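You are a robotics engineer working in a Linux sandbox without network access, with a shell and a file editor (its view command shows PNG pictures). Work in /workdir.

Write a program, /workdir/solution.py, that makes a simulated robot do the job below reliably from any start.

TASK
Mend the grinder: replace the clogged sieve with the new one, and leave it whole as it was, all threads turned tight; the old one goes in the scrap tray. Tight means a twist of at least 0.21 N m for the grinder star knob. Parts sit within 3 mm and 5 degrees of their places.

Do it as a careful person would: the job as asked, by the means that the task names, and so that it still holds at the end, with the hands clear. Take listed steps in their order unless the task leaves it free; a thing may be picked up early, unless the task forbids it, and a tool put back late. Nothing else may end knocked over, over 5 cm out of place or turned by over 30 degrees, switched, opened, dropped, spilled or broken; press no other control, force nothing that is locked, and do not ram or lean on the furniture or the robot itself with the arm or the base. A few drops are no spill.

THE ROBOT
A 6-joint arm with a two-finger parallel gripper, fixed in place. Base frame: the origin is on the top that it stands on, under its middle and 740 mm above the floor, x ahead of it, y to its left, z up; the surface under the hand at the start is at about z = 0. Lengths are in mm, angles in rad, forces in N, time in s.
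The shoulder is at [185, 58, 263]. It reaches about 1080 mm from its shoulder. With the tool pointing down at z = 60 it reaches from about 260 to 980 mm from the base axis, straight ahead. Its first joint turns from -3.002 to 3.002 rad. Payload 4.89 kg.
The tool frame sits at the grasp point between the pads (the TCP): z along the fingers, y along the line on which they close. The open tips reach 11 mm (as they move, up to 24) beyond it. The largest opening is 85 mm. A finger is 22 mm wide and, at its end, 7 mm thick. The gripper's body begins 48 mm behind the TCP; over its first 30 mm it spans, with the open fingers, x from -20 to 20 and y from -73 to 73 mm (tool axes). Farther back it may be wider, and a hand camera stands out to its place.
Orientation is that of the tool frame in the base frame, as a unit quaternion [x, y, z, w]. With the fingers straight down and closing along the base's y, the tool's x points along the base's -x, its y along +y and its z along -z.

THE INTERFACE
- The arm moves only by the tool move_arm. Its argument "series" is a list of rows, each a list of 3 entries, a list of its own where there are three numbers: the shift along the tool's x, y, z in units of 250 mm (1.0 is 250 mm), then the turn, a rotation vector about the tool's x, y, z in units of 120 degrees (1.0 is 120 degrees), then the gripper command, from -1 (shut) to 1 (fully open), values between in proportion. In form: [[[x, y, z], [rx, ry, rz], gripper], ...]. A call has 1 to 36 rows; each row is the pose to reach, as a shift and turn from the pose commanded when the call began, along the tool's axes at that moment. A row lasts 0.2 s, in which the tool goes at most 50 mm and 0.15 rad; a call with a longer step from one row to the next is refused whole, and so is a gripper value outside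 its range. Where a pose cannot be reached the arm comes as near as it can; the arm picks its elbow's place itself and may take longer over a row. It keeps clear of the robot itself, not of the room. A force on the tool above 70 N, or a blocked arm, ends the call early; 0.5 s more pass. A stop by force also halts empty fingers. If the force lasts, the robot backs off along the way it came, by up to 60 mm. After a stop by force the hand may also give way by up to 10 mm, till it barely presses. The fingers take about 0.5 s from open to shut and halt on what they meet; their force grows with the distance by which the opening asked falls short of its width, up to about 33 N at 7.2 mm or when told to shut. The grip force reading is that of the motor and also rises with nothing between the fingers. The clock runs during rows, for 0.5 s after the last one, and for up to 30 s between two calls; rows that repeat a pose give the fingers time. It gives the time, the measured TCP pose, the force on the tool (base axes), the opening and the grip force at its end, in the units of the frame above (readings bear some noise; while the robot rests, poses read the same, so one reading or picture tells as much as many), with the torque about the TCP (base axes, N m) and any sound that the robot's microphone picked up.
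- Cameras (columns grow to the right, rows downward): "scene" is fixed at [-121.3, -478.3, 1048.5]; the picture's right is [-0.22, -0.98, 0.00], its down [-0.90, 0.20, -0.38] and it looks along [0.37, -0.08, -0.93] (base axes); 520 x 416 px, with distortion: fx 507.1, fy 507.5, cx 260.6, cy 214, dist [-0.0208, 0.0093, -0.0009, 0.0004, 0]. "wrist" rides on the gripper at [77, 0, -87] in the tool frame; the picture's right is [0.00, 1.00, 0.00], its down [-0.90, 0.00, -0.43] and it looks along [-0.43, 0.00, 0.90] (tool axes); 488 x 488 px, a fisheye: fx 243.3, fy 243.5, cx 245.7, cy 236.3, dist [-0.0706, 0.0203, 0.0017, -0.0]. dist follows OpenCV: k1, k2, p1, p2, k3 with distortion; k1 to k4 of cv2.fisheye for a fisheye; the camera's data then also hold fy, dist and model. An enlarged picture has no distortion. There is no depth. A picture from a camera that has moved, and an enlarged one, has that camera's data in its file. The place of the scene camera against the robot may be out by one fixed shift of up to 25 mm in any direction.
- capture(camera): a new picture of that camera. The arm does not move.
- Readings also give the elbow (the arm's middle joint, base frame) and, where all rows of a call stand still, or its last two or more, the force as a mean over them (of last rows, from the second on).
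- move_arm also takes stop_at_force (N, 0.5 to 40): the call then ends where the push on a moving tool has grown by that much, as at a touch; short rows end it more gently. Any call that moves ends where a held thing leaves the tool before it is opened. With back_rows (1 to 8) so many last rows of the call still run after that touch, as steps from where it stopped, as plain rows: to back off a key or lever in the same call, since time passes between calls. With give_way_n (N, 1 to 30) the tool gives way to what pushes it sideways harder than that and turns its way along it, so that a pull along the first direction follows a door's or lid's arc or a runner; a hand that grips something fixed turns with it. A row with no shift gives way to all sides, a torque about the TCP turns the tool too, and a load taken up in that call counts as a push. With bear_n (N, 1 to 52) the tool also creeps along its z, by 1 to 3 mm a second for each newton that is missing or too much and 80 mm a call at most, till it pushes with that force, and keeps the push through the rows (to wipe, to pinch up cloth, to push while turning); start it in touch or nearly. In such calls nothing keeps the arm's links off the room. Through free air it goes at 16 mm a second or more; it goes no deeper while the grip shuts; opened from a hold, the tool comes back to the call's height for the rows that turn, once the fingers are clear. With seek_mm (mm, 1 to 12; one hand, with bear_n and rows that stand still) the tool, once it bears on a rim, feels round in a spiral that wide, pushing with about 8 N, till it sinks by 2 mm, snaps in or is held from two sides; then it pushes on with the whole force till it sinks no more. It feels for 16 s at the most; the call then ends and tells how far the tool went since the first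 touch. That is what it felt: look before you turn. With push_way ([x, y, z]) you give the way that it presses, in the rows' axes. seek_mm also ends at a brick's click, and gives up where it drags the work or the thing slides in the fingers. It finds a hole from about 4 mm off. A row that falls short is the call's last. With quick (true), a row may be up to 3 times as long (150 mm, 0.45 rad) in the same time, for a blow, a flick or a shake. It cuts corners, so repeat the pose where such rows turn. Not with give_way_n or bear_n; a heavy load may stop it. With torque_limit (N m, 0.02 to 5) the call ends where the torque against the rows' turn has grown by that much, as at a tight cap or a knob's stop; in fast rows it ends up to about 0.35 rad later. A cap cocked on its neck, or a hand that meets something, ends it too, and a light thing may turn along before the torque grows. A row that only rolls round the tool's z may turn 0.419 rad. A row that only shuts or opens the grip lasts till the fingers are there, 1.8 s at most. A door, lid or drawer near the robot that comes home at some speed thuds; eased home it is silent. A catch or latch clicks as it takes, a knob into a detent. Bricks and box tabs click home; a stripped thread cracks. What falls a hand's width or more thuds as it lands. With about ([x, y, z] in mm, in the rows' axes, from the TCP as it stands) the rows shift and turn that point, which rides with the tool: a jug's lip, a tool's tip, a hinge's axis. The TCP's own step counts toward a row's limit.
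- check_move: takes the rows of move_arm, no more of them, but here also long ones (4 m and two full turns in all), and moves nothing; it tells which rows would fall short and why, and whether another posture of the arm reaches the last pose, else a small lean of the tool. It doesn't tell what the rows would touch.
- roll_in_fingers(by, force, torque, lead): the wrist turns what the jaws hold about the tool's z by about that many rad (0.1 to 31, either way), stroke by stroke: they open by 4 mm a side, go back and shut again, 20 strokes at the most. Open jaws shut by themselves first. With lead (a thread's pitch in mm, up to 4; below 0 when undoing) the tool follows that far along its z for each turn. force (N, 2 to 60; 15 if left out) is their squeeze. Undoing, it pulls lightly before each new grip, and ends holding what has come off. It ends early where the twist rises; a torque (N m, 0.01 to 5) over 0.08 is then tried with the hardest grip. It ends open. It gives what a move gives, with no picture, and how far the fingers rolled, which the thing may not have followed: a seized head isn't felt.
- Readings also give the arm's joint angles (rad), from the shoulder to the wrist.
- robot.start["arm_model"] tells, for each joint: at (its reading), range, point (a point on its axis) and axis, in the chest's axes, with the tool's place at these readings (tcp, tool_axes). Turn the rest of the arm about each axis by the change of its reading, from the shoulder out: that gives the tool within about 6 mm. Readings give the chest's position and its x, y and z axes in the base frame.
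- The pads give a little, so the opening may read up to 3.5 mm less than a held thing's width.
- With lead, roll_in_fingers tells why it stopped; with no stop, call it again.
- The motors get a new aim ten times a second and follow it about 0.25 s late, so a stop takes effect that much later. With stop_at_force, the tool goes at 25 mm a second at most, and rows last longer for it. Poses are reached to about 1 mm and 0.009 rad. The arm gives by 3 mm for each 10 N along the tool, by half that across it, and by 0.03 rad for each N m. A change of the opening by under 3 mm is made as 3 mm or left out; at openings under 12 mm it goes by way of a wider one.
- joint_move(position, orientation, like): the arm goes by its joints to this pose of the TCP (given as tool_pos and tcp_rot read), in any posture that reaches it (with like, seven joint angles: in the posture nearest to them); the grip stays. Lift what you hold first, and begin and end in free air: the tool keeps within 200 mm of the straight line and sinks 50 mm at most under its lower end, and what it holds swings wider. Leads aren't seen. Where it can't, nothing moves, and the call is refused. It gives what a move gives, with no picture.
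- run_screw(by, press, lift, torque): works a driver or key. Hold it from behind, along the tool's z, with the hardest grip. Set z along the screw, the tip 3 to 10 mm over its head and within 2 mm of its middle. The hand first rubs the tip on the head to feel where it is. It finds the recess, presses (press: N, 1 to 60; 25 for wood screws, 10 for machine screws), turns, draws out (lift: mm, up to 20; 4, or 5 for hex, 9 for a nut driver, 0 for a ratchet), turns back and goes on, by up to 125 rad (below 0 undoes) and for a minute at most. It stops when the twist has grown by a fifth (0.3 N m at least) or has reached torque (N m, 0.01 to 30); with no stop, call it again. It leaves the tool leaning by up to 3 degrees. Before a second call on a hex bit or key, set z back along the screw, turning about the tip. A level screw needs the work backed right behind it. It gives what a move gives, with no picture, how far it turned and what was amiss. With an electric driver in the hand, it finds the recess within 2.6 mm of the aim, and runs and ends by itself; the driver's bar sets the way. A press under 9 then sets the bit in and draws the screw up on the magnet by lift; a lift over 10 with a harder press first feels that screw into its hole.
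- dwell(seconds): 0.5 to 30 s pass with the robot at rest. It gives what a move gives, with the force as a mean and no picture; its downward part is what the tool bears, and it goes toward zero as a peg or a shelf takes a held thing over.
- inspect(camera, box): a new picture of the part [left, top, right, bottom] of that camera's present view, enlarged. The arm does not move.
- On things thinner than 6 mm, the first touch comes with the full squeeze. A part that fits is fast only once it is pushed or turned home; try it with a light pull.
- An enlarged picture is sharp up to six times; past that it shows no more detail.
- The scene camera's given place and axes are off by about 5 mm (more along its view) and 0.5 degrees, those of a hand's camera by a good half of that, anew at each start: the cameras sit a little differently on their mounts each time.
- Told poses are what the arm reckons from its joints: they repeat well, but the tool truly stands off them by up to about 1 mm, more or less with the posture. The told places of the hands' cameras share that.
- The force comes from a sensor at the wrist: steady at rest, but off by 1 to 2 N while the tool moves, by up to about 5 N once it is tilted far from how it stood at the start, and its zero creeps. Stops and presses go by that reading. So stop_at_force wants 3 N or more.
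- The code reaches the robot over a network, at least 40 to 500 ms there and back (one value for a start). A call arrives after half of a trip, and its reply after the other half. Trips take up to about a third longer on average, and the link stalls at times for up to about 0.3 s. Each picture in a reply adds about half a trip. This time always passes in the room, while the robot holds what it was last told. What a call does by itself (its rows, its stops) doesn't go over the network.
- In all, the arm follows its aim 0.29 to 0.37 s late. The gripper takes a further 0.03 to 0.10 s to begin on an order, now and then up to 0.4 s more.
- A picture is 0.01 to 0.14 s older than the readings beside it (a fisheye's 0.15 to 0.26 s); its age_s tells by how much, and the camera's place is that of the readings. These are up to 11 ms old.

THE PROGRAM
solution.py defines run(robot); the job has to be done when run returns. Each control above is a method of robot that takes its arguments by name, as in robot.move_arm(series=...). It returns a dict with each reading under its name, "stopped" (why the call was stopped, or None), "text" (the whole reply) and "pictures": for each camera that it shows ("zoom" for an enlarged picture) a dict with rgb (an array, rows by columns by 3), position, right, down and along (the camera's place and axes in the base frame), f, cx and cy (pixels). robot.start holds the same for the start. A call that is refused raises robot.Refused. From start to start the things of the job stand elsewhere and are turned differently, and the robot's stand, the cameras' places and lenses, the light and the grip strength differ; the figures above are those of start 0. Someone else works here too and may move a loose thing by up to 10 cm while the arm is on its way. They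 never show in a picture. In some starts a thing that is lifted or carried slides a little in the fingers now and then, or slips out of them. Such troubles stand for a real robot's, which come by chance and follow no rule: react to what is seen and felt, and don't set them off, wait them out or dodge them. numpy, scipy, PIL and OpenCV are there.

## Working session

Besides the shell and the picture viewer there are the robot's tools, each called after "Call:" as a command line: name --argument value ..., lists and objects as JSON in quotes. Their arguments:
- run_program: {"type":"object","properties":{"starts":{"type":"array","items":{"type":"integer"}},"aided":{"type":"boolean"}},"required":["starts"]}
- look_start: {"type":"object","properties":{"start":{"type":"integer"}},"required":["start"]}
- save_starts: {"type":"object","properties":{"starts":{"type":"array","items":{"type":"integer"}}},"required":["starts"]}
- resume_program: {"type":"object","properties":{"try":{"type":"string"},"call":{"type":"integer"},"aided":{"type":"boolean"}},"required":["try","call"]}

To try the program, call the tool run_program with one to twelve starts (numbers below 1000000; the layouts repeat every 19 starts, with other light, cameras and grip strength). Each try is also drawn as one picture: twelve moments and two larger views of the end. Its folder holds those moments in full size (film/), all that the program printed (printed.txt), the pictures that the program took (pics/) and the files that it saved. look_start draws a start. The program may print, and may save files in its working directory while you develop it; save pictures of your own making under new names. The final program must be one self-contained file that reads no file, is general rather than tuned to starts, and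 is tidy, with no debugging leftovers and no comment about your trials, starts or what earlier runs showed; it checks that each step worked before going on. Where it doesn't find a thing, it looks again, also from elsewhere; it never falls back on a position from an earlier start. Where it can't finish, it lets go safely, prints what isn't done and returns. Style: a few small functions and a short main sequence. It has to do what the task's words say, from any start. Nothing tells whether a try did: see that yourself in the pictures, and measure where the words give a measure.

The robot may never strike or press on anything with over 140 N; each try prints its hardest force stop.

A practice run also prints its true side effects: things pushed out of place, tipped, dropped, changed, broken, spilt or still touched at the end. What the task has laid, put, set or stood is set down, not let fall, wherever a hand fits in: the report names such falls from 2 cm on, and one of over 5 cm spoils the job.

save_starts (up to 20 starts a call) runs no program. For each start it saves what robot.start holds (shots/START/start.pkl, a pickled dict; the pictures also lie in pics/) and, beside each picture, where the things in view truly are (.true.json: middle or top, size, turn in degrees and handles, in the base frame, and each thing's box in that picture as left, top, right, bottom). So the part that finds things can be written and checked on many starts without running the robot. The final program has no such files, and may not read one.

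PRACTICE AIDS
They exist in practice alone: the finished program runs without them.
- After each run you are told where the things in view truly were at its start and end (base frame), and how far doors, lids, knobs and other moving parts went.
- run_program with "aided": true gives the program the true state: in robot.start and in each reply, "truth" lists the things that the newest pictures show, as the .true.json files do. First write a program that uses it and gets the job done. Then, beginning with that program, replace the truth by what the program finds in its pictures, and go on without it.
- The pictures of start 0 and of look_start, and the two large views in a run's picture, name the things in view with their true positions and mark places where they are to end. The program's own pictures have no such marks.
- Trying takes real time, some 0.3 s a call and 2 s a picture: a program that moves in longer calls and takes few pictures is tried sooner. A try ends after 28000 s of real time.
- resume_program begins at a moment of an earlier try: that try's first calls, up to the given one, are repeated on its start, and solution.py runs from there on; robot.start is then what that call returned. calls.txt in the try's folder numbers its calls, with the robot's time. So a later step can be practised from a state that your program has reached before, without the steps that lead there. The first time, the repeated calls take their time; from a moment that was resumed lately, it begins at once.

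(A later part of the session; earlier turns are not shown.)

```bash
cd /workdir && wc -l dev/main.py && sed -n 1,430p dev/main.py
```

```text
854 dev/main.py
"""Mends the grain grinder: swaps its clogged sieve for the new one and closes it again.

Lengths are in mm and angles in rad. A pose is a 4x4 matrix in the base frame;
a part's origin is the middle of its underside.
"""
from dataclasses import dataclass

import cv2
import numpy as np
from scipy.optimize import least_squares
from scipy.spatial import cKDTree
from scipy.spatial.transform import Rotation

UP = np.array([0.0, 0.0, 1.0])
TRIES = 6
SURVEY_Z = 330      # TCP height that clears everything on the bench
FUNNEL_Z = 175      # top of the whole grinder
FINGERTIP = 24      # how far the fingers reach beyond the TCP
WRIST_LIMIT = 3.0
STROKE = 0.4        # half the swing that the cover leaves the fingers round a knob
TIGHT = 0.33        # N m


class Mishap(Exception):
    """A step did not work, but may be tried again."""


class Failure(Exception):
    """The job cannot be finished."""


# ---------------------------------------------------------------- geometry

def wrap(angle):
    return (angle + np.pi) % (2 * np.pi) - np.pi


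def unit(angle):
    return np.stack([np.cos(angle), np.sin(angle), np.zeros_like(angle)], -1)


def turn(rotvec):
    return Rotation.from_rotvec(rotvec).as_matrix()


def frame(origin, rotation=np.eye(3)):
    pose = np.eye(4)
    pose[:3, :3], pose[:3, 3] = rotation, origin
    return pose


def upright(origin, yaw=0.0):
    return frame(origin, turn(UP * yaw))


def downward(origin, yaw):
    """The tool pointing down, with its camera on the side of yaw."""
    return frame(origin, turn(UP * yaw) @ np.diag([1, -1, -1]))


def raised(pose, height):
    return frame(UP * height) @ pose


def at_height(pose, z):
    return raised(pose, z - pose[2, 3])


def nudged(pose, step):
    """The pose shifted by step[:3] and turned by step[3:] about its origin, in base axes."""
    return frame(pose[:3, 3] + step[:3], turn(step[3:]) @ pose[:3, :3])


def heading(pose):
    return np.arctan2(pose[1, 0], pose[0, 0])


def lean(pose):
    return np.arccos(np.clip(pose[2, 2], -1, 1))


def apart(a, b):
    """The level distance between two poses."""
    return np.linalg.norm(a[:2, 3] - b[:2, 3])


def grid(middle, half, step):
    t = np.arange(-half, half + step / 2, step)
    x, y = np.meshgrid(t, t)
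    return np.dstack([x, y, 0 * x]) + middle


# ---------------------------------------------------------------- the parts

def rim(radius, z, face=1, wall=1, at=(0, 0), lobes=0.0, n=60):
    """A round edge between a level face (1 up, -1 down) and a wall (1 outer, -1 inner).

    Each point holds its place, the edge's direction and the normals of face and wall."""
    a = np.arange(n) * 2 * np.pi / n
    r = (radius + lobes * np.cos(5 * a))[:, None]
    along = r * unit(a + np.pi / 2) - 5 * lobes * np.sin(5 * a)[:, None] * unit(a)
    along /= np.linalg.norm(along, axis=1, keepdims=True)
    return np.stack([r * unit(a) + [*at, z], along, np.tile(UP * face, (n, 1)),
                     wall * np.cross(along, UP)], 1)


def rectangle(half_x, half_y, z):
    """The four upper edges of a box, in the form that rim gives."""
    return np.array([[(out + t * np.cross(UP, out)) * [half_x, half_y, 0] + UP * z,
                      np.cross(UP, out), UP, out]
                     for out in unit(np.arange(4) * np.pi / 2) for t in np.linspace(-0.85, 0.85, 20)])


def placed(edges, pose):
    edges = edges @ pose[:3, :3].T
    edges[:, 0] += pose[:3, 3]
    return edges


@dataclass
class Shape:
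    edges: np.ndarray
    radius: float
    height: float
    grip: float     # TCP height above the underside
    width: float    # opening of the jaws that hold it
    socket: float   # how far it sinks into or onto its place
    fold: int = 0   # its symmetry; 0 for a round part


@dataclass(eq=False)
class Part:
    name: str
    shape: Shape
    home: np.ndarray    # its place in the grinder
    pose: np.ndarray    # where it was last seen


STUD_ANGLES = np.radians([210.0, 90.0, 330.0])
STUDS = 70 * unit(STUD_ANGLES)
KNOB_TOP = np.concatenate([rim(14.2, 21, lobes=1.16), rim(2.9, 21, wall=-1, lobes=0.2, n=15)])
COVER_TOP = np.concatenate([rim(28, 93), rim(25.4, 93, wall=-1), rim(52, 44)])
EARS = np.concatenate([rim(r, 8, wall=wall, at=stud[:2], n=24)
                       for stud in STUDS for r, wall in ((12, 1), (3.3, -1))])
KNOB = Shape(np.concatenate([KNOB_TOP, rim(14.2, 8, face=-1, lobes=1.16)]), 16, 21, 29.5, 30, 6, 5)
COVER = Shape(np.concatenate([COVER_TOP, EARS]), 82, 93, 90, 55.5, 20, 3)
THROAT = Shape(np.concatenate([rim(29, 10), rim(29, 6, face=-1), rim(6.9, 28, wall=-1, n=40)]),
               29, 28, 36.5, 21.5, 6)
SIEVE = Shape(np.concatenate([rim(28.4, 34), rim(26.1, 34, wall=-1),
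                              rim(28.4, 0, face=-1, n=20), rim(26.1, 0, face=-1, wall=-1, n=20)]),
              29, 34, 35, 57.5, 26)
PLATE_Z, EAR_Z, THROAT_Z, TRAY_Z = 82, 90, 110, 4
THREAD = 6          # how far a knob screws down
BOX_HALF, BOX_Z = (95, 90), 70
ROUND_GRINDER = np.concatenate([rim(84.2, PLATE_Z, n=90), placed(COVER_TOP, frame(UP * PLATE_Z))])
GRINDER = np.concatenate([ROUND_GRINDER] + [placed(KNOB_TOP, upright(stud + UP * EAR_Z, np.pi / 10))
                                            for stud in STUDS])


# ---------------------------------------------------------------- seeing

def sample(image, at):
    return cv2.remap(image, at.astype(np.float32), None, cv2.INTER_LINEAR)


class View:
    """A picture with its camera; mount is the camera's error, in its own axes."""

    def __init__(self, picture, mount=np.zeros(6)):
        self.camera = picture
        self.tone = cv2.GaussianBlur(np.log(picture["rgb"].astype(np.float32) + 15), (0, 0), 1.2)
        gx, gy = self.slope = [cv2.Sobel(self.tone, -1, *d, scale=1 / 8) for d in ((1, 0), (0, 1))]
        xx, yy, xy = (gx * gx).mean(2), (gy * gy).mean(2), (gx * gy).mean(2)
        self.steepness = np.sqrt(xx + yy)
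        self.grain = np.dstack([xx - yy, 2 * xy]) / (xx + yy + 0.012 ** 2)[..., None]
        self.remount(mount)

    def remount(self, mount):
        axes = np.array([self.camera[k] for k in ("right", "down", "along")])
        self.eye = self.camera["position"] + mount[:3] @ axes
        self.axes = turn(mount[3:]) @ axes

    def pixel(self, points):
        c = self.camera
        x, y, z = np.moveaxis((points - self.eye) @ self.axes.T, -1, 0)
        off = np.hypot(x, y) + 1e-9
        if c.get("model") == "fisheye":
            angle = np.arctan2(off, z)
            spread = angle * np.polyval([*c["dist"][::-1], 1], angle ** 2)
        else:
            spread = off / np.maximum(z, 1e-3)
            spread *= np.polyval([*c.get("dist", [0, 0])[1::-1], 1], np.minimum(spread, 1) ** 2)
        return np.stack([c["f"] * spread * x / off + c["cx"],
                         c.get("fy", c["f"]) * spread * y / off + c["cy"]], -1)

    def shows(self, points):
        at = self.pixel(points)
        return ((at > 0) & (at < self.tone.shape[1::-1])).all(-1)

    def facing(self, edges, points):
        """Whether the face or the wall at each edge point looks toward the camera."""
        sight = self.eye - points
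        return ((sight * edges[:, 2]).sum(-1) > 0) | ((sight * edges[:, 3]).sum(-1) > 0)

    def trace(self, edges, points):
        """Where edge points lie in the picture, and the edge's normals there."""
        at = self.pixel(points)
        way = self.pixel(points + edges[:, 1] / 2) - at
        return at, way[..., ::-1] * [1, -1] / (np.linalg.norm(way, axis=-1, keepdims=True) + 1e-9)


def agreement(view, edges, shifts=np.zeros((1, 3))):
    """How well the picture's edges run along the model's (-1 to 1), for each shift of the model."""
    scores = []
    for chunk in np.array_split(shifts, 1 + len(shifts) // 2000):
        points = edges[:, 0] + chunk[:, None]
        at, normal = view.trace(edges, points)
        grain, (nx, ny) = sample(view.grain, at), np.moveaxis(normal, -1, 0)
        along = grain[..., 0] * (nx * nx - ny * ny) + grain[..., 1] * 2 * nx * ny
        scores.append(np.average(along, 1, view.facing(edges, points) + 1e-9))
    return np.concatenate(scores)


def search(views, edges, places, turns=(np.eye(3),), count=1):
    """The best few (score, pose) of the model among these places and turns."""
    places = places.reshape(-1, 3)
    places = places[np.any([view.shows(places) for view in views], 0)]
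    if not len(places):
        return []
    scores = np.array([np.mean([agreement(view, placed(edges, frame(0, t)), places) for view in views], 0)
                       for t in turns])
    best, found = scores.max(0), []
    for _ in range(count):
        i = best.argmax()
        found.append((best[i], frame(places[i], turns[scores[:, i].argmax()])))
        best[np.linalg.norm(places - places[i], axis=1) < 15] = -1
    return found


def snap(view, edges, pose, reach):
    """Pairs the model's edge points with picture edges within reach; gives their misfit(pose)."""
    world = placed(edges, pose)
    seen = view.facing(world, world[:, 0])
    edges, world = edges[seen], world[seen]
    at, normal = view.trace(world, world[:, 0])
    scale = view.camera["f"] / np.linalg.norm(world[:, 0] - view.eye, axis=1)
    steps = np.linspace(-1, 1, 41)
    line = at[:, None] + np.outer(np.maximum(reach * scale, 2), steps)[..., None] * normal[:, None]
    across = sum(sample(g, line) * normal[:, None, k, None] for k, g in enumerate(view.slope))
    strength = np.sqrt((across ** 2).mean(2))
    inner = strength[:, 1:-1]
    peaks = inner * (inner > strength[:, :-2]) * (inner >= strength[:, 2:])
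    pick = np.arange(len(at)), np.argmax(np.sqrt(peaks) * np.exp(-steps[1:-1] ** 2), 1)
    found = line[:, 1:-1][pick]
    weight = peaks[pick] ** 2 / (peaks[pick] ** 2 + 0.012 ** 2) / scale
    return lambda pose: weight * ((view.pixel(placed(edges, pose)[:, 0]) - found) * normal).sum(1)


def solve(misfit, start, reach):
    """Robust least squares on unknowns that are scaled by their prior spread."""
    return least_squares(lambda x: np.concatenate([*misfit(x), 0.2 * reach * x]), start,
                         loss="cauchy", f_scale=0.25 * reach, max_nfev=15).x


def refine(views, edges, pose, slack):
    """The (score, pose) that fits best nearby; slack is the spread of 3 shifts and 3 turns."""
    step = np.zeros(6)
    for reach in (2.0, 1.4, 1.0, 0.7, 0.6):
        pairs = [snap(view, edges, nudged(pose, step * slack), reach) for view in views]
        step = solve(lambda x: [misfit(nudged(pose, x * slack)) for misfit in pairs], step, reach)
    pose = nudged(pose, step * slack)
    return np.mean([agreement(view, placed(edges, pose)) for view in views]), pose


def spot_grinder(view, places):
    """Likely poses of the whole grinder in one picture, the best first."""
    outline = np.concatenate([GRINDER[::3], rectangle(*BOX_HALF, BOX_Z - 5)])
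    turns = [turn(UP * a) for a in np.radians(np.arange(0, 360, 5))]
    found = [match for _, pose in search([view], ROUND_GRINDER[::3], places, count=10)
             for match in search([view], outline, grid(pose[:3, 3], 6, 2), turns)]
    return sorted(found, key=lambda match: -match[0])


def calibrate(views, rough):
    """Fits the grinder's pose and the hand camera's mount error to views from all round."""
    spread = np.array([3, 3, 5, 0.006, 0.006, 0.006, 10, 10, 0, 0, 0, 0.05])

    def grinder(x):
        for view in views:
            view.remount((x * spread)[:6])
        return nudged(rough, (x * spread)[6:])

    def misfit(x):
        pose = grinder(x)
        return [pair(pose) for pair in pairs]

    near = np.array([grid(rough[:3, 3] + UP * z, 14, 1.4) for z in range(-12, 13, 4)])
    poses = [search([view], GRINDER[::3], near, [rough[:3, :3]])[0][1] for view in views]
    x = np.zeros(len(spread))
    for reach in (4.0, 3.0, 2.0, 1.4, 1.0, 0.7, 0.6):
        pairs = [snap(view, GRINDER, pose, reach) for view, pose in zip(views, poses)]
        x = solve(misfit, x, reach)
        poses = [grinder(x)] * len(views)
    score = np.mean([agreement(view, placed(GRINDER, poses[0])) for view in views])
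    return score, poses[0], (x * spread)[:6]


def spot_tray(view, middle):
    """The pose of the red tray, its x along the long side, if the picture shows all of it."""
    places = grid([*middle[:2], 26], 500, 2)
    tone = sample(view.tone, view.pixel(places))
    red = np.uint8(tone[..., 0] - tone[..., 1:].max(2) > 0.55)
    for outline in cv2.findContours(red, cv2.RETR_EXTERNAL, cv2.CHAIN_APPROX_SIMPLE)[0]:
        corners = np.float32(places[outline[:, 0, 1], outline[:, 0, 0], :2])
        centre, size, degrees = cv2.minAreaRect(corners)
        if 108 < max(size) < 150 and 88 < min(size) < 130:
            return upright([*centre, 0], np.radians(degrees + 90 * (size[1] > size[0])))
    return None


def bare_bench(view, places, middle):
    """Which of these points of the bench the picture shows as plain bench top."""
    at = view.pixel(places)
    tone = cv2.blur(sample(view.tone, at), (3, 3))
    around = (np.abs(np.linalg.norm(places - middle, axis=2) - 200) < 50) & view.shows(places)
    shade = tone - np.median(tone[around], 0)
    light = shade.mean(2)
    hue = np.linalg.norm(shade - light[..., None], axis=2)
    plain = (hue < 0.04) & (light > -0.7) & (sample(view.steepness, at) < 0.025)
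    _, patch, stats, _ = cv2.connectedComponentsWithStats(np.uint8(plain), connectivity=4)
    return plain & (stats[patch, cv2.CC_STAT_AREA] > 600)


# ---------------------------------------------------------------- the arm

class Arm:
    """Moves by absolute poses; aim is the pose last commanded, pose the one measured."""

    def __init__(self, robot):
        self.robot, start = robot, robot.start
        self.read(start)
        self.aim, self.opening = self.pose, 85
        model = start["arm_model"]
        self.pivot = np.add(start["chest position"], model["point"][0])
        self.offset = np.subtract(model["tcp"], model["point"][0]) @ model["axis"][1]
        self.lens, self.lens_pose = View(start["pictures"]["wrist"]), self.pose
        self.mount = np.zeros(6)

    def read(self, reply):
        self.pose = frame(reply["tool_pos"], Rotation.from_quat(reply["tcp_rot"]).as_matrix())
        self.force, self.width = np.array(reply["ft_force"]), reply["gripper_width"]

    def azimuth(self, place):
        x, y, _ = place - self.pivot
        return np.arctan2(y, x) - np.arcsin(min(1, self.offset / np.hypot(x, y)))

    def wrist(self, place, yaw):
        """The last joint's angle with the tool pointing down; 0 turns the camera to the base."""
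        return wrap(self.azimuth(place) + np.pi - yaw)

    def line(self, start, goal):
        """The poses of a straight move, turning the way that the wrist can."""
        a, b = start[:3, 3], goal[:3, 3]
        swing = wrap(self.azimuth(b) - self.azimuth(a))
        swing += self.wrist(a, heading(start)) - self.wrist(b, heading(goal))
        if abs(wrap(swing)) < 0.05 and np.linalg.norm(b - a) < 10:
            swing = wrap(swing)
        rest = Rotation.from_matrix((turn(UP * swing) @ start[:3, :3]).T @ goal[:3, :3]).as_rotvec()
        n = 1 + int(max(np.linalg.norm(b - a) / 45, (abs(swing) + np.linalg.norm(rest)) / 0.14))
        return [frame(a + (b - a) * f, turn(UP * swing * f) @ start[:3, :3] @ turn(rest * f))
                for f in np.arange(1, n + 1) / n]

    def row(self, pose, opening):
        step = np.linalg.inv(self.aim) @ pose
        twist = Rotation.from_matrix(step[:3, :3]).as_rotvec()
        return [list(step[:3, 3] / 250), list(twist / np.radians(120)), opening / 42.5 - 1]

    def follow(self, way, **options):
        """Runs through (pose, opening) pairs; True if a touch or twist asked for ended it."""
        for i in range(0, len(way), 36):
            start, part = self.aim, way[i:i + 36]
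            reply = self.robot.move_arm(series=[self.row(*step) for step in part], **options)
            self.read(reply)
            self.aim, self.opening = part[-1]
            stopped = reply["stopped"] or ""
            if "on the row's line" in stopped:
                run = self.aim[:3, 3] - start[:3, 3]
                rest = (self.pose - self.aim)[:3, 3] @ run / (run @ run + 1e-9)
                self.aim = frame(rest * run) @ self.aim
            elif stopped or np.linalg.norm((self.pose - self.aim)[:3, 3]) > 12:
                self.aim = self.pose
                if "torque grew" not in stopped:
                    raise Mishap(stopped or "a pose is out of reach")
            if stopped:
                return True
        return False

    def go(self, goal, **options):
        way = self.line(self.aim, goal) + [goal]
        return self.follow([(pose, self.opening) for pose in way], **options)

    def feel(self, height, force):
        """Goes straight up or down, slowly; True if it met that force on the way."""
        return self.go(raised(self.aim, height), stop_at_force=force)

    def jaws(self, opening):
        self.follow([(self.aim, opening)] * 2)

    def hop(self, goal, z):
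        """Goes to the goal by way of the height z."""
        z = max(z, goal[2, 3], self.aim[2, 3])
        self.go(at_height(self.aim, z))
        self.aim = frame(self.pose[:3, 3], self.aim[:3, :3])
        self.go(at_height(goal, z))
        self.go(goal)

    def settle(self, goal, below=0.0):
        """Corrects the aim till the point that far below the TCP measures on its goal."""
        for _ in range(5):
            miss = (goal - self.pose)[:3] @ [0, 0, below, 1]
            swing = wrap(heading(goal) - heading(self.pose))
            if np.linalg.norm(miss[:2]) < 0.45 and abs(miss[2]) < 1 and abs(swing) < 0.005:
                return
            self.go(nudged(self.aim, np.r_[miss, UP * swing] * 0.8))

    def reaches(self, *goals):
        reply = self.robot.check_move(series=[self.row(goal, self.opening) for goal in goals])
        return "fall short" not in reply["text"]

    def transit(self, goal):
```

```bash
cd /workdir && sed -n 431,900p dev/main.py; cat dev/hook.py; cat dev/b.sh
```

```text
        """Goes to a pose high above the bench, by the joints where a straight line is barred."""
        z = max(goal[2, 3], self.aim[2, 3])
        way = self.line(at_height(self.aim, z), at_height(goal, z))
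        if not self.reaches(*way[::1 + len(way) // 30]):
            self.go(at_height(self.aim, z))
            quaternion = Rotation.from_matrix(goal[:3, :3]).as_quat()
            self.read(self.robot.joint_move(position=[*goal[:2, 3], z + 70], orientation=list(quaternion)))
            self.aim = self.pose
        self.hop(goal, z)

    def look(self):
        return View(self.robot.capture(camera="wrist")["pictures"]["wrist"], self.mount)

    def zoom(self, point, radius):
        """An enlarged picture of the ball of this radius about the point."""
        self.lens.remount(self.mount)
        point = (self.lens_pose @ np.linalg.inv(self.pose) @ [*point, 1])[:3]
        half = max(41, radius * self.lens.camera["f"] / np.linalg.norm(point - self.lens.eye))
        size = np.array(self.lens.tone.shape[1::-1])
        middle = np.clip(self.lens.pixel(point), 20, size - 20)
        box = [*np.maximum(middle - half, 0), *np.minimum(middle + half, size)]
        reply = self.robot.inspect(camera="wrist", box=[int(b) for b in box])
        return View(reply["pictures"]["zoom"], self.mount)


# ---------------------------------------------------------------- the job

class Job:
    def __init__(self, robot):
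        self.robot, self.arm = robot, Arm(robot)
        self.grinder = self.tray = self.held = None
        self.parts, self.clutter = [], np.zeros((0, 3))

    # Finding things

    def above(self, place, z, wrist=0.0):
        return downward([*place[:2], z], self.arm.azimuth(place) + np.pi - wrist)

    def sight_grinder(self):
        """Finds the grinder roughly, by the scene camera and then from right above."""
        arm = self.arm
        places = grid(0, 950, 5)
        places = places[np.abs(np.linalg.norm(places, axis=2) - 625) < 325]
        ahead = arm.pose[:3, 3] * [1, 1, 0]
        for swing in (0, 0.5, -0.5, 1.0, -1.0):
            scene = View(self.robot.capture(camera="scene")["pictures"]["scene"])
            matches = spot_grinder(scene, places)[:1] + spot_grinder(arm.look(), places)[:1]
            for score, pose in sorted(matches, key=lambda match: -match[0]):
                if score > 0.35:
                    arm.transit(self.above(pose[:3, 3], SURVEY_Z))
                    score, pose = spot_grinder(arm.look(), grid(pose[:3, 3], 120, 4))[0]
                    if score > 0.42:
                        return pose
            arm.transit(self.above(turn(UP * swing) @ ahead, SURVEY_Z + 100))
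        raise Failure("the grinder was not found")

    def measure_grinder(self):
        """Looks at the grinder from the side of each knob, which also calibrates the hand camera."""
        arm = self.arm
        for _ in range(3):
            rough, views = self.sight_grinder(), []
            axis = rough[:3, 3]
            for angle in sorted(STUD_ANGLES + heading(rough), key=lambda a: arm.wrist(axis, a)):
                knob = axis + 70 * unit(angle)
                yaw = np.mean(self.swing(knob, angle))
                arm.hop(downward(axis + UP * 235, self.within_limit(axis, yaw)), 235)
                views.append(arm.zoom(axis + UP * 110, 105))
                arm.hop(downward(knob + UP * 160, yaw), 235)
                views.append(arm.zoom(knob + UP * 110, 45))
            score, self.grinder, mount = calibrate(views, rough)
            if score > 0.35:
                arm.mount = mount
                return
        raise Failure("the grinder could not be measured")

    def name_parts(self):
        def part(name, shape, offset):
            home = self.grinder @ frame(offset)
            return Part(name, shape, home, home)

        self.knobs = [part(f"star knob {i + 1}", KNOB, stud + UP * EAR_Z) for i, stud in enumerate(STUDS)]
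        self.cover = part("cover", COVER, UP * PLATE_Z)
        self.throat = part("feed throat", THROAT, UP * THROAT_Z)
        self.old = part("clogged sieve", SIEVE, UP * PLATE_Z)
        self.new = part("new sieve", SIEVE, UP * PLATE_Z)
        self.parts = [*self.knobs, self.cover, self.throat, self.old, self.new]

    def on_grinder(self, places, margin=0.0):
        local = (places - self.grinder[:3, 3]) @ self.grinder[:3, :3]
        return (np.abs(local[..., :2]) < np.add(BOX_HALF, margin)).all(-1)

    def survey(self, place=None, z=SURVEY_Z):
        """Looks round from above a place and maps what is not bare bench; gives the views."""
        axis = self.grinder[:3, 3]
        place = axis if place is None else place
        views = []
        now = self.arm.wrist(self.arm.aim[:3, 3], heading(self.arm.aim))
        for wrist in np.copysign(2.1, now) * np.array([1, 0, -1]):
            self.arm.hop(self.above(place, z, wrist), z)
            views.append(self.arm.look())
        places = grid(axis, 500, 5)
        bare = np.any([bare_bench(view, places, axis) for view in views], 0)
        self.clutter = places[~bare | self.on_grinder(places)]
        return views

    def hunt(self, part):
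        """Searches the bench for a part that is not where it was last seen."""
        axis = self.grinder[:3, 3]
        for place, z in ((axis, SURVEY_Z), (part.pose[:3, 3], 260), (axis, SURVEY_Z + 100)):
            views = self.survey(place, z)
            places = grid(axis, 450, 3)
            places = places[~self.on_grinder(places)]
            places = places[cKDTree(self.clutter).query(places)[0] < part.shape.radius + 5]
            for other in self.parts:
                if other is not part and other.pose[2, 3] < BOX_Z:
                    places = places[np.linalg.norm(places - other.pose[:3, 3], axis=1) > 25]
            turns = self.turns(part.shape, part.pose, 12)
            for score, pose in search(views, part.shape.edges[::3], places, turns, count=3):
                part.pose = pose
                if score > 0.2 and self.examine(part):
                    return
        raise Failure(f"the {part.name} was not found")

    @staticmethod
    def turns(shape, pose, count):
        """Evenly spread turns of a shape about its axis, within its symmetry."""
        angles = (np.arange(count) / count - 0.5) * 2 * np.pi / shape.fold if shape.fold else [0]
        return [pose[:3, :3] @ turn(UP * a) for a in angles]

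    def examine(self, part):
        """Looks closely where the part was last seen; True if it is there, with its pose renewed."""
        shape, place = part.shape, part.pose[:3, 3]
        hover = downward(place + UP * (shape.grip + 60), self.grip_yaw(part))
        if apart(hover, self.arm.aim) > 10 or abs(wrap(heading(hover) - heading(self.arm.aim))) > 0.5:
            self.arm.hop(hover, FUNNEL_Z + FINGERTIP + 25)
        else:
            self.arm.go(hover)
        view = self.arm.zoom(place + UP * shape.height * 0.6, shape.radius + 28)
        turns = self.turns(shape, part.pose, 12 if shape is KNOB else 24)
        _, pose = search([view], shape.edges[::2], grid(place, 10, 0.8), turns)[0]
        score, pose = refine([view], shape.edges, pose, np.array([2, 2, 1, 0, 0, 0.1 * bool(shape.fold)]))
        if score < 0.3:
            return False
        part.pose = pose
        return True

    def locate(self, part):
        if not self.examine(part):
            self.hunt(part)

    # Choosing grips and places

    def within_limit(self, place, yaw):
        wrist = self.arm.wrist(place, yaw)
        return yaw + wrist - np.clip(wrist, -WRIST_LIMIT, WRIST_LIMIT)

    def swing(self, place, outward):
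        """The least and greatest yaw of a stroke on the knob at this place."""
        wrist = self.arm.wrist(place, outward)
        return (outward + max(-STROKE, wrist - WRIST_LIMIT), outward + min(STROKE, wrist + WRIST_LIMIT))

    def outward(self, place):
        x, y, _ = place - self.grinder[:3, 3]
        return np.arctan2(y, x)

    def roomiest(self, place, shape, yaws):
        """The yaw among these that leaves fingers, knuckles and camera the most room."""
        others = self.clutter[np.linalg.norm(self.clutter - place * [1, 1, 0], axis=1) > shape.radius + 15]
        tree = cKDTree(others)
        jaw = shape.width / 2 + 15
        hand = np.array([[0, jaw, 0], [0, -jaw, 0], [0, 70, 0], [0, -70, 0], [90, 0, 0]])

        def merit(yaw):
            room = tree.query(place * [1, 1, 0] + hand @ turn(UP * yaw).T)[0] + [0, 0, 5, 5, 0]
            return min(room.min(), 45) - 2 * abs(self.arm.wrist(place, yaw))
        return max((yaw for yaw in yaws if abs(self.arm.wrist(place, yaw)) < WRIST_LIMIT - 0.1), key=merit)

    def grip_yaw(self, part, pose=None):
        pose = part.pose if pose is None else pose
        place, axis = pose[:3, 3], self.grinder[:3, 3]
        ear = min(STUD_ANGLES, key=lambda a: abs(self.arm.wrist(axis, heading(self.grinder) + a)))
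        if part.shape is COVER:
            return self.within_limit(place, heading(pose) + ear)
        if apart(pose, self.grinder) < 25:
            return heading(self.grinder) + ear
        if place[2] > BOX_Z - 10:
            return np.mean(self.swing(place, self.outward(place)))
        if self.tray is not None and apart(pose, self.tray) < 40:
            return min(heading(self.tray) + np.array([-np.pi, np.pi]) / 2,
                       key=lambda yaw: abs(self.arm.wrist(place, yaw)))
        return self.roomiest(place, part.shape, np.radians(np.arange(0, 360, 10)))

    def free_place(self, part):
        """A pose on bare bench near the grinder's front, with room for the part and the hand."""
        axis = self.grinder[:3, 3]
        places = grid(axis, 330, 10).reshape(-1, 3)
        room = cKDTree(self.clutter).query(places)[0] - max(part.shape.radius + 25, 60)
        if self.cover is not part and self.cover.pose[2, 3] < BOX_Z:
            room = np.minimum(room, np.linalg.norm(places - self.cover.pose[:3, 3], axis=1) - 160)
        front = axis - 150 * self.grinder[:3, 1]
        cost = np.linalg.norm(places - front, axis=1) + np.linalg.norm(places - axis, axis=1)
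        cost += 10 * np.maximum(15 - room, 0)
        for i in [i for i in np.argsort(cost) if room[i] > 0][:400:4]:
            pose = frame(places[i], part.pose[:3, :3])
            tool = downward(places[i] + UP * part.shape.grip, self.grip_yaw(part, pose))
            if self.arm.reaches(*[frame(shift) @ tool for shift in
                                  ([0, 0, 200], [25, 25, 0], [-25, 25, 0], [-25, -25, 0], [25, -25, 0])]):
                return pose
        raise Failure(f"there is no room to put the {part.name} down")

    # Handling parts

    def grasp(self, part, height=None):
        """Goes down round the part with open jaws; the part must have been examined."""
        arm, shape = self.arm, part.shape
        on_stud = shape is KNOB and part.pose[2, 3] > BOX_Z - 10
        arm.jaws(shape.width + (7 if on_stud else 17))
        grip = downward(part.pose[:3, 3] + UP * (height or shape.grip), self.grip_yaw(part))
        arm.go(raised(grip, 45))
        arm.settle(raised(grip, 45))
        if arm.feel(-45, 6):
            raise Mishap(f"the fingers met something above the {part.name}")
        arm.settle(grip)

    def check_hold(self, part):
        if abs(self.arm.width - part.shape.width) > 4:
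            raise Mishap(f"the {part.name} is not in the fingers")

    def pick(self, part):
        self.locate(part)
        self.grasp(part)
        self.arm.jaws(0)
        self.check_hold(part)
        self.held, self.hold = part, np.linalg.inv(self.arm.pose) @ part.pose
        if self.arm.feel(40, 20):
            raise Mishap(f"the {part.name} is stuck")
        self.measure_hold(part)

    def measure_hold(self, part):
        """Looks at how the part sits in the fingers."""
        self.check_hold(part)
        shape, pose = part.shape, self.arm.pose @ self.hold
        view = self.arm.zoom(pose[:3, 3] + UP * shape.height * 0.6, shape.radius + 15)
        places = np.array([grid(pose[:3, 3] + UP * z, 1.6, 0.8) for z in np.arange(-16, 3, 0.8)])
        turns = self.turns(shape, pose, 12) if shape is KNOB else [pose[:3, :3]]
        _, pose = search([view], shape.edges[::2], places, turns)[0]
        score, pose = refine([view], shape.edges, pose, np.array([1, 1, 2, 0.01, 0.01, 0.05 * bool(shape.fold)]))
        if score < 0.15:
            raise Mishap(f"the {part.name} is askew in the fingers")
        self.hold = np.linalg.inv(self.arm.pose) @ pose

    def tool_for(self, part, target, yaw):
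        """The tool pose that brings the held part to the target; a round part may turn."""
        if part.shape is not COVER:
            target = upright(target[:3, 3], yaw - heading(np.linalg.inv(self.hold)))
        return target @ np.linalg.inv(self.hold)

    def carry(self, part, target, yaw, height):
        """Carries the held part to this height above the target; gives the tool's goal there."""
        hang = max(self.hold[2, 3], FINGERTIP)
        top = THROAT_Z + THROAT.height if part.shape is COVER else FUNNEL_Z
        self.arm.hop(raised(self.tool_for(part, target, yaw), height), top + hang + 20)
        self.measure_hold(part)
        goal = self.tool_for(part, target, yaw)
        self.arm.go(raised(goal, height))
        self.arm.settle(raised(goal, height), self.hold[2, 3])
        return goal

    def release(self, part, gap=12):
        self.arm.jaws(part.shape.width + gap)
        self.held = None
        self.arm.feel(30, 10)

    def set_down(self, part, target, yaw):
        goal = self.carry(part, target, yaw, 50)
        self.arm.feel(-65, 4)
        if self.arm.pose[2, 3] - goal[2, 3] > 4:
            raise Mishap(f"something is in the way of the {part.name}")
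        part.pose = at_height(self.arm.pose @ self.hold, target[2, 3])
        part.pose = upright(part.pose[:3, 3], heading(part.pose))
        self.release(part)

    def insert(self, part, target):
        """Lowers the held part into its place and feels round for it if it stands proud."""
        arm, shape = self.arm, part.shape
        goal = self.carry(part, target, self.grip_yaw(part, target), 36)
        if not arm.feel(shape.socket + 3 - 36, 6):
            arm.settle(raised(goal, shape.socket + 3), self.hold[2, 3])
            arm.feel(-shape.socket - 10, 8)
        if arm.pose[2, 3] - goal[2, 3] > 2.5:
            raise Mishap(f"the {part.name} does not go into its place")
        part.pose = target

    def recover(self):
        """Frees the hand after a mishap, setting down what it still holds."""
        arm, part = self.arm, self.held
        arm.feel(40, 20)
        if part is not None:
            if abs(arm.width - part.shape.width) <= 4:
                spot = self.free_place(part)
                self.set_down(part, spot, self.grip_yaw(part, spot))
            self.held = None
        arm.jaws(85)

    def repeat(self, step, part):
        """Does a step, recovering from mishaps in between."""
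        trouble = None
        for _ in range(TRIES):
            try:
                if trouble:
                    self.recover()
                return step(part)
            except Mishap as mishap:
                trouble = mishap
        raise Failure(str(trouble))

    # Threads

    def strokes(self, start, end, count, rows=2, **options):
        """Turns the knob by strokes from yaw start to yaw end; ends gripping it."""
        arm = self.arm
        place, gap = arm.aim[:3, 3], KNOB.width + 7
        way, yaw = [], start + wrap(heading(arm.aim) - start)
        for _ in range(count):
            way += [(downward(place, y), gap) for y in np.linspace(yaw, start, 4 if not way else 3)]
            way += [(downward(place, y), 0) for y in [*np.linspace(start, end, rows + 1), end]]
            yaw = end
        return arm.follow(way, **options)

    def unscrew(self, knob):
        self.locate(knob)
        knob.home = upright([*knob.pose[:2, 3], EAR_Z])
        low, high = self.swing(knob.home[:3, 3], self.outward(knob.home[:3, 3]))
        self.grasp(knob, EAR_Z + KNOB.grip + THREAD - 1.5 - knob.pose[2, 3])
        for batch in range(25):
            self.strokes(low, high, 5)
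            self.check_hold(knob)
            if batch * 5 * (high - low) > 8 * np.pi:
                rest = self.arm.force[2]
                self.arm.go(raised(self.arm.aim, 3))
                free = rest - self.arm.force[2] < 2.5
                self.arm.go(raised(self.arm.aim, -3))
                if free:
                    knob.pose = raised(knob.home, THREAD)
                    return self.release(knob, 7)
        raise Mishap(f"the {knob.name} does not come loose")

    def screw_tight(self, knob):
        arm = self.arm
        low, high = self.swing(knob.home[:3, 3], self.outward(knob.home[:3, 3]))
        arm.go(raised(arm.aim, -1))
        arm.go(downward(arm.aim[:3, 3], low))
        arm.jaws(KNOB.width + 7)
        self.held = None
        grip = downward(knob.home[:3, 3] + UP * (KNOB.grip + THREAD - 1.5), low)
        arm.go(grip)
        arm.settle(grip)
        for _ in range(int(10 * np.pi / (high - low)) // 5):
            if self.strokes(high, low, 5, torque_limit=TIGHT):
                break
        stops = 0
        for _ in range(30):
            stops += self.strokes(high, low, 1, rows=8, torque_limit=TIGHT)
            if stops == 2:
                knob.pose = knob.home
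                return self.release(knob, 7)
        raise Mishap(f"the {knob.name} does not tighten")

    # The steps

    def park(self, part):
        self.survey()
        spot = self.free_place(part)
        self.pick(part)
        self.set_down(part, spot, self.grip_yaw(part, spot))
        self.locate(part)

    def scrap(self, part):
        self.tray = next((t for view in self.survey() if (t := spot_tray(view, self.grinder[:3, 3])) is not None), None)
        if self.tray is None:
            raise Mishap("the scrap tray was not found")
        self.pick(part)
        spot = raised(self.tray, TRAY_Z)
        self.arm.hop(downward(spot[:3, 3] + UP * 260, self.grip_yaw(part, spot)), 260)
        tray = spot_tray(self.arm.look(), spot[:3, 3])
        self.tray = self.tray if tray is None else tray
        spot = raised(self.tray, TRAY_Z)
        self.set_down(part, spot, self.grip_yaw(part, spot))
        self.locate(part)

    def fit(self, part):
        target = part.home
        if part is self.throat:
            target = at_height(self.new.pose, THROAT_Z)
        self.pick(part)
        self.insert(part, target)
        self.release(part)
        if not self.examine(part):
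            raise Mishap(f"the {part.name} is not in its place")

    def fasten(self, knob):
        self.pick(knob)
        self.insert(knob, raised(knob.home, THREAD))
        self.screw_tight(knob)
        if not self.examine(knob):
            raise Mishap(f"the {knob.name} is not in its place")


def run(robot):
    job = Job(robot)
    job.measure_grinder()
    job.name_parts()
    job.hunt(job.new)
    for knob in job.knobs:
        job.repeat(job.unscrew, knob)
        job.repeat(job.park, knob)
    job.repeat(job.park, job.cover)
    job.repeat(job.park, job.throat)
    job.repeat(job.scrap, job.old)
    for part in (job.new, job.throat, job.cover):
        job.repeat(job.fit, part)
    for knob in job.knobs:
        job.repeat(job.fasten, knob)
    job.arm.go(at_height(job.arm.aim, SURVEY_Z))


# ================= dev hook =================
import pickle as _pk, time as _tm, functools as _ft, traceback as _tb
_L=open('log.txt','w'); _S={'d':0,'n':0,'t':0,'truth':None,'calls':0}
def _f(x):
    if isinstance(x,Part): return x.name+'@'+_f(x.pose)
    if isinstance(x,np.ndarray):
        if x.shape==(4,4): return '<%.1f %.1f %.1f y%.1f l%.1f>'%(*x[:3,3],np.degrees(heading(x)),np.degrees(min(lean(x),np.pi-lean(x)) if abs(x[2,2])>0.9 else lean(x)))
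        return str(np.round(x,3).tolist()) if x.size<13 else '..'
    if isinstance(x,(float,np.floating)): return '%.2f'%x
    if isinstance(x,View): return 'v%d'%getattr(x,'n',0)
    if isinstance(x,(list,tuple)): return '['+' '.join(_f(y) for y in x[:6])+']'
    if isinstance(x,(Job,Arm,Shape)): return ''
    return getattr(x,'__name__',None) or str(x)
def _w(s): _L.write('%7.1f %s%s\n'%(_S['t'],' '*_S['d'],s)); _L.flush()
def _wrap(fn,pre=True,skip=0):
    @_ft.wraps(fn)
    def g(*a,**k):
        if pre: _w('> '+fn.__name__+' '+' '.join(_f(x) for x in a))
        _S['d']+=1
        try: r=fn(*a,**k)
        except (Mishap,Failure) as e:
            _S['d']-=1; _w('! %s %s: %s'%(fn.__name__,type(e).__name__,e))
            if not hasattr(e,'told'): e.told=1; print(int(_S['t']),fn.__name__,str(e)[:70])
            raise
        _S['d']-=1
        if r is not None or not pre: _w('= '+fn.__name__+' '+('' if pre else ' '.join(_f(x) for x in a[:1]))+' -> '+_f(r))
        return r
    return g
for _n,_v in list(vars(Job).items()):
    if callable(_v) and _n[0]!='_' and _n not in('above','on_grinder','turns','within_limit','swing','outward','roomiest','grip_yaw','tool_for','check_hold','repeat','strokes') and not isinstance(_v,staticmethod): setattr(Job,_n,_wrap(_v))
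for _n in ('refine','calibrate','spot_tray','search'): globals()[_n]=_wrap(globals()[_n],False)
for _n in ('settle',):
    def _mk(fn):
        def g(s,goal,*a):
            c=_S['calls']; fn(s,goal,*a); _w('settle %d miss %s'%(_S['calls']-c,_f(np.round((goal-s.pose)[:3]@[0,0,a[0] if a else 0,1],1))))
        return g
    setattr(Arm,_n,_mk(getattr(Arm,_n)))
_vi=View.__init__
def _init(s,picture,mount=np.zeros(6)):
    _vi(s,picture,mount); _S['n']+=1; s.n=_S['n']
    _pk.dump({'pictures':{'p':picture},'mount':mount,'truth':_S['truth'],'tool':_S.get('tool')},open('v%03d.pkl'%s.n,'wb'))
    if _S['truth'] and _S.get('tool') is not None:
        p=np.array(_S['tool'][0]); T=[t for t in _S['truth'] if 'centre' in t and t['name']!='leaflet']
        T.sort(key=lambda t:np.hypot(*(t['centre']-p)[:2])+0.3*abs(t['centre'][2]-p[2]))
        _w('view %d truth %s'%(s.n,[(t['name'][-7:],t['centre'],t['yaw'],t['tilt']) for t in T[:2]]))
View.__init__=_init
class _Spy:
    def __init__(s,r): s._r=r; s.start=r.start; s.Refused=r.Refused
    def __getattr__(s,n):
        def call(**k):
            r=getattr(s._r,n)(**k); _S['calls']+=1; _S['t']=r.get('clock',_S['t']); _S['truth']=r.get('truth')
            if 'tool_pos' in r:
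                _S['tool']=(r['tool_pos'],r['tcp_rot']); o={a:b for a,b in k.items() if a!='series'}
                snd=[l for l in r['text'].split('\n') if 'sound' in l or 'heard' in l]
                if o or r['stopped'] or snd or n!='move_arm' or _S.get('w')!=round(r['gripper_width']/5):
                    _w('#%d %s %s p%s F%s T%.2f w%.1f %s %s'%(_S['calls'],n[:4],o or '',r['tool_pos'],r['ft_force'],r['torque'][2],r['gripper_width'],(r['stopped'] or '')[:60],snd or ''))
                _S['w']=round(r['gripper_width']/5)
            return r
        return call
_run=run
def run(robot):
    t0=_tm.time()
    try: _run(_Spy(robot))
    except Exception: _w(_tb.format_exc()); print(_tb.format_exc()[-400:])
    print('end',_S['t'],'calls',_S['calls'],'real',int(_tm.time()-t0))
#!/bin/sh
cd /workdir/dev; cat main.py hook.py $1 > ../solution.py; python3 -m py_compile ../solution.py
```

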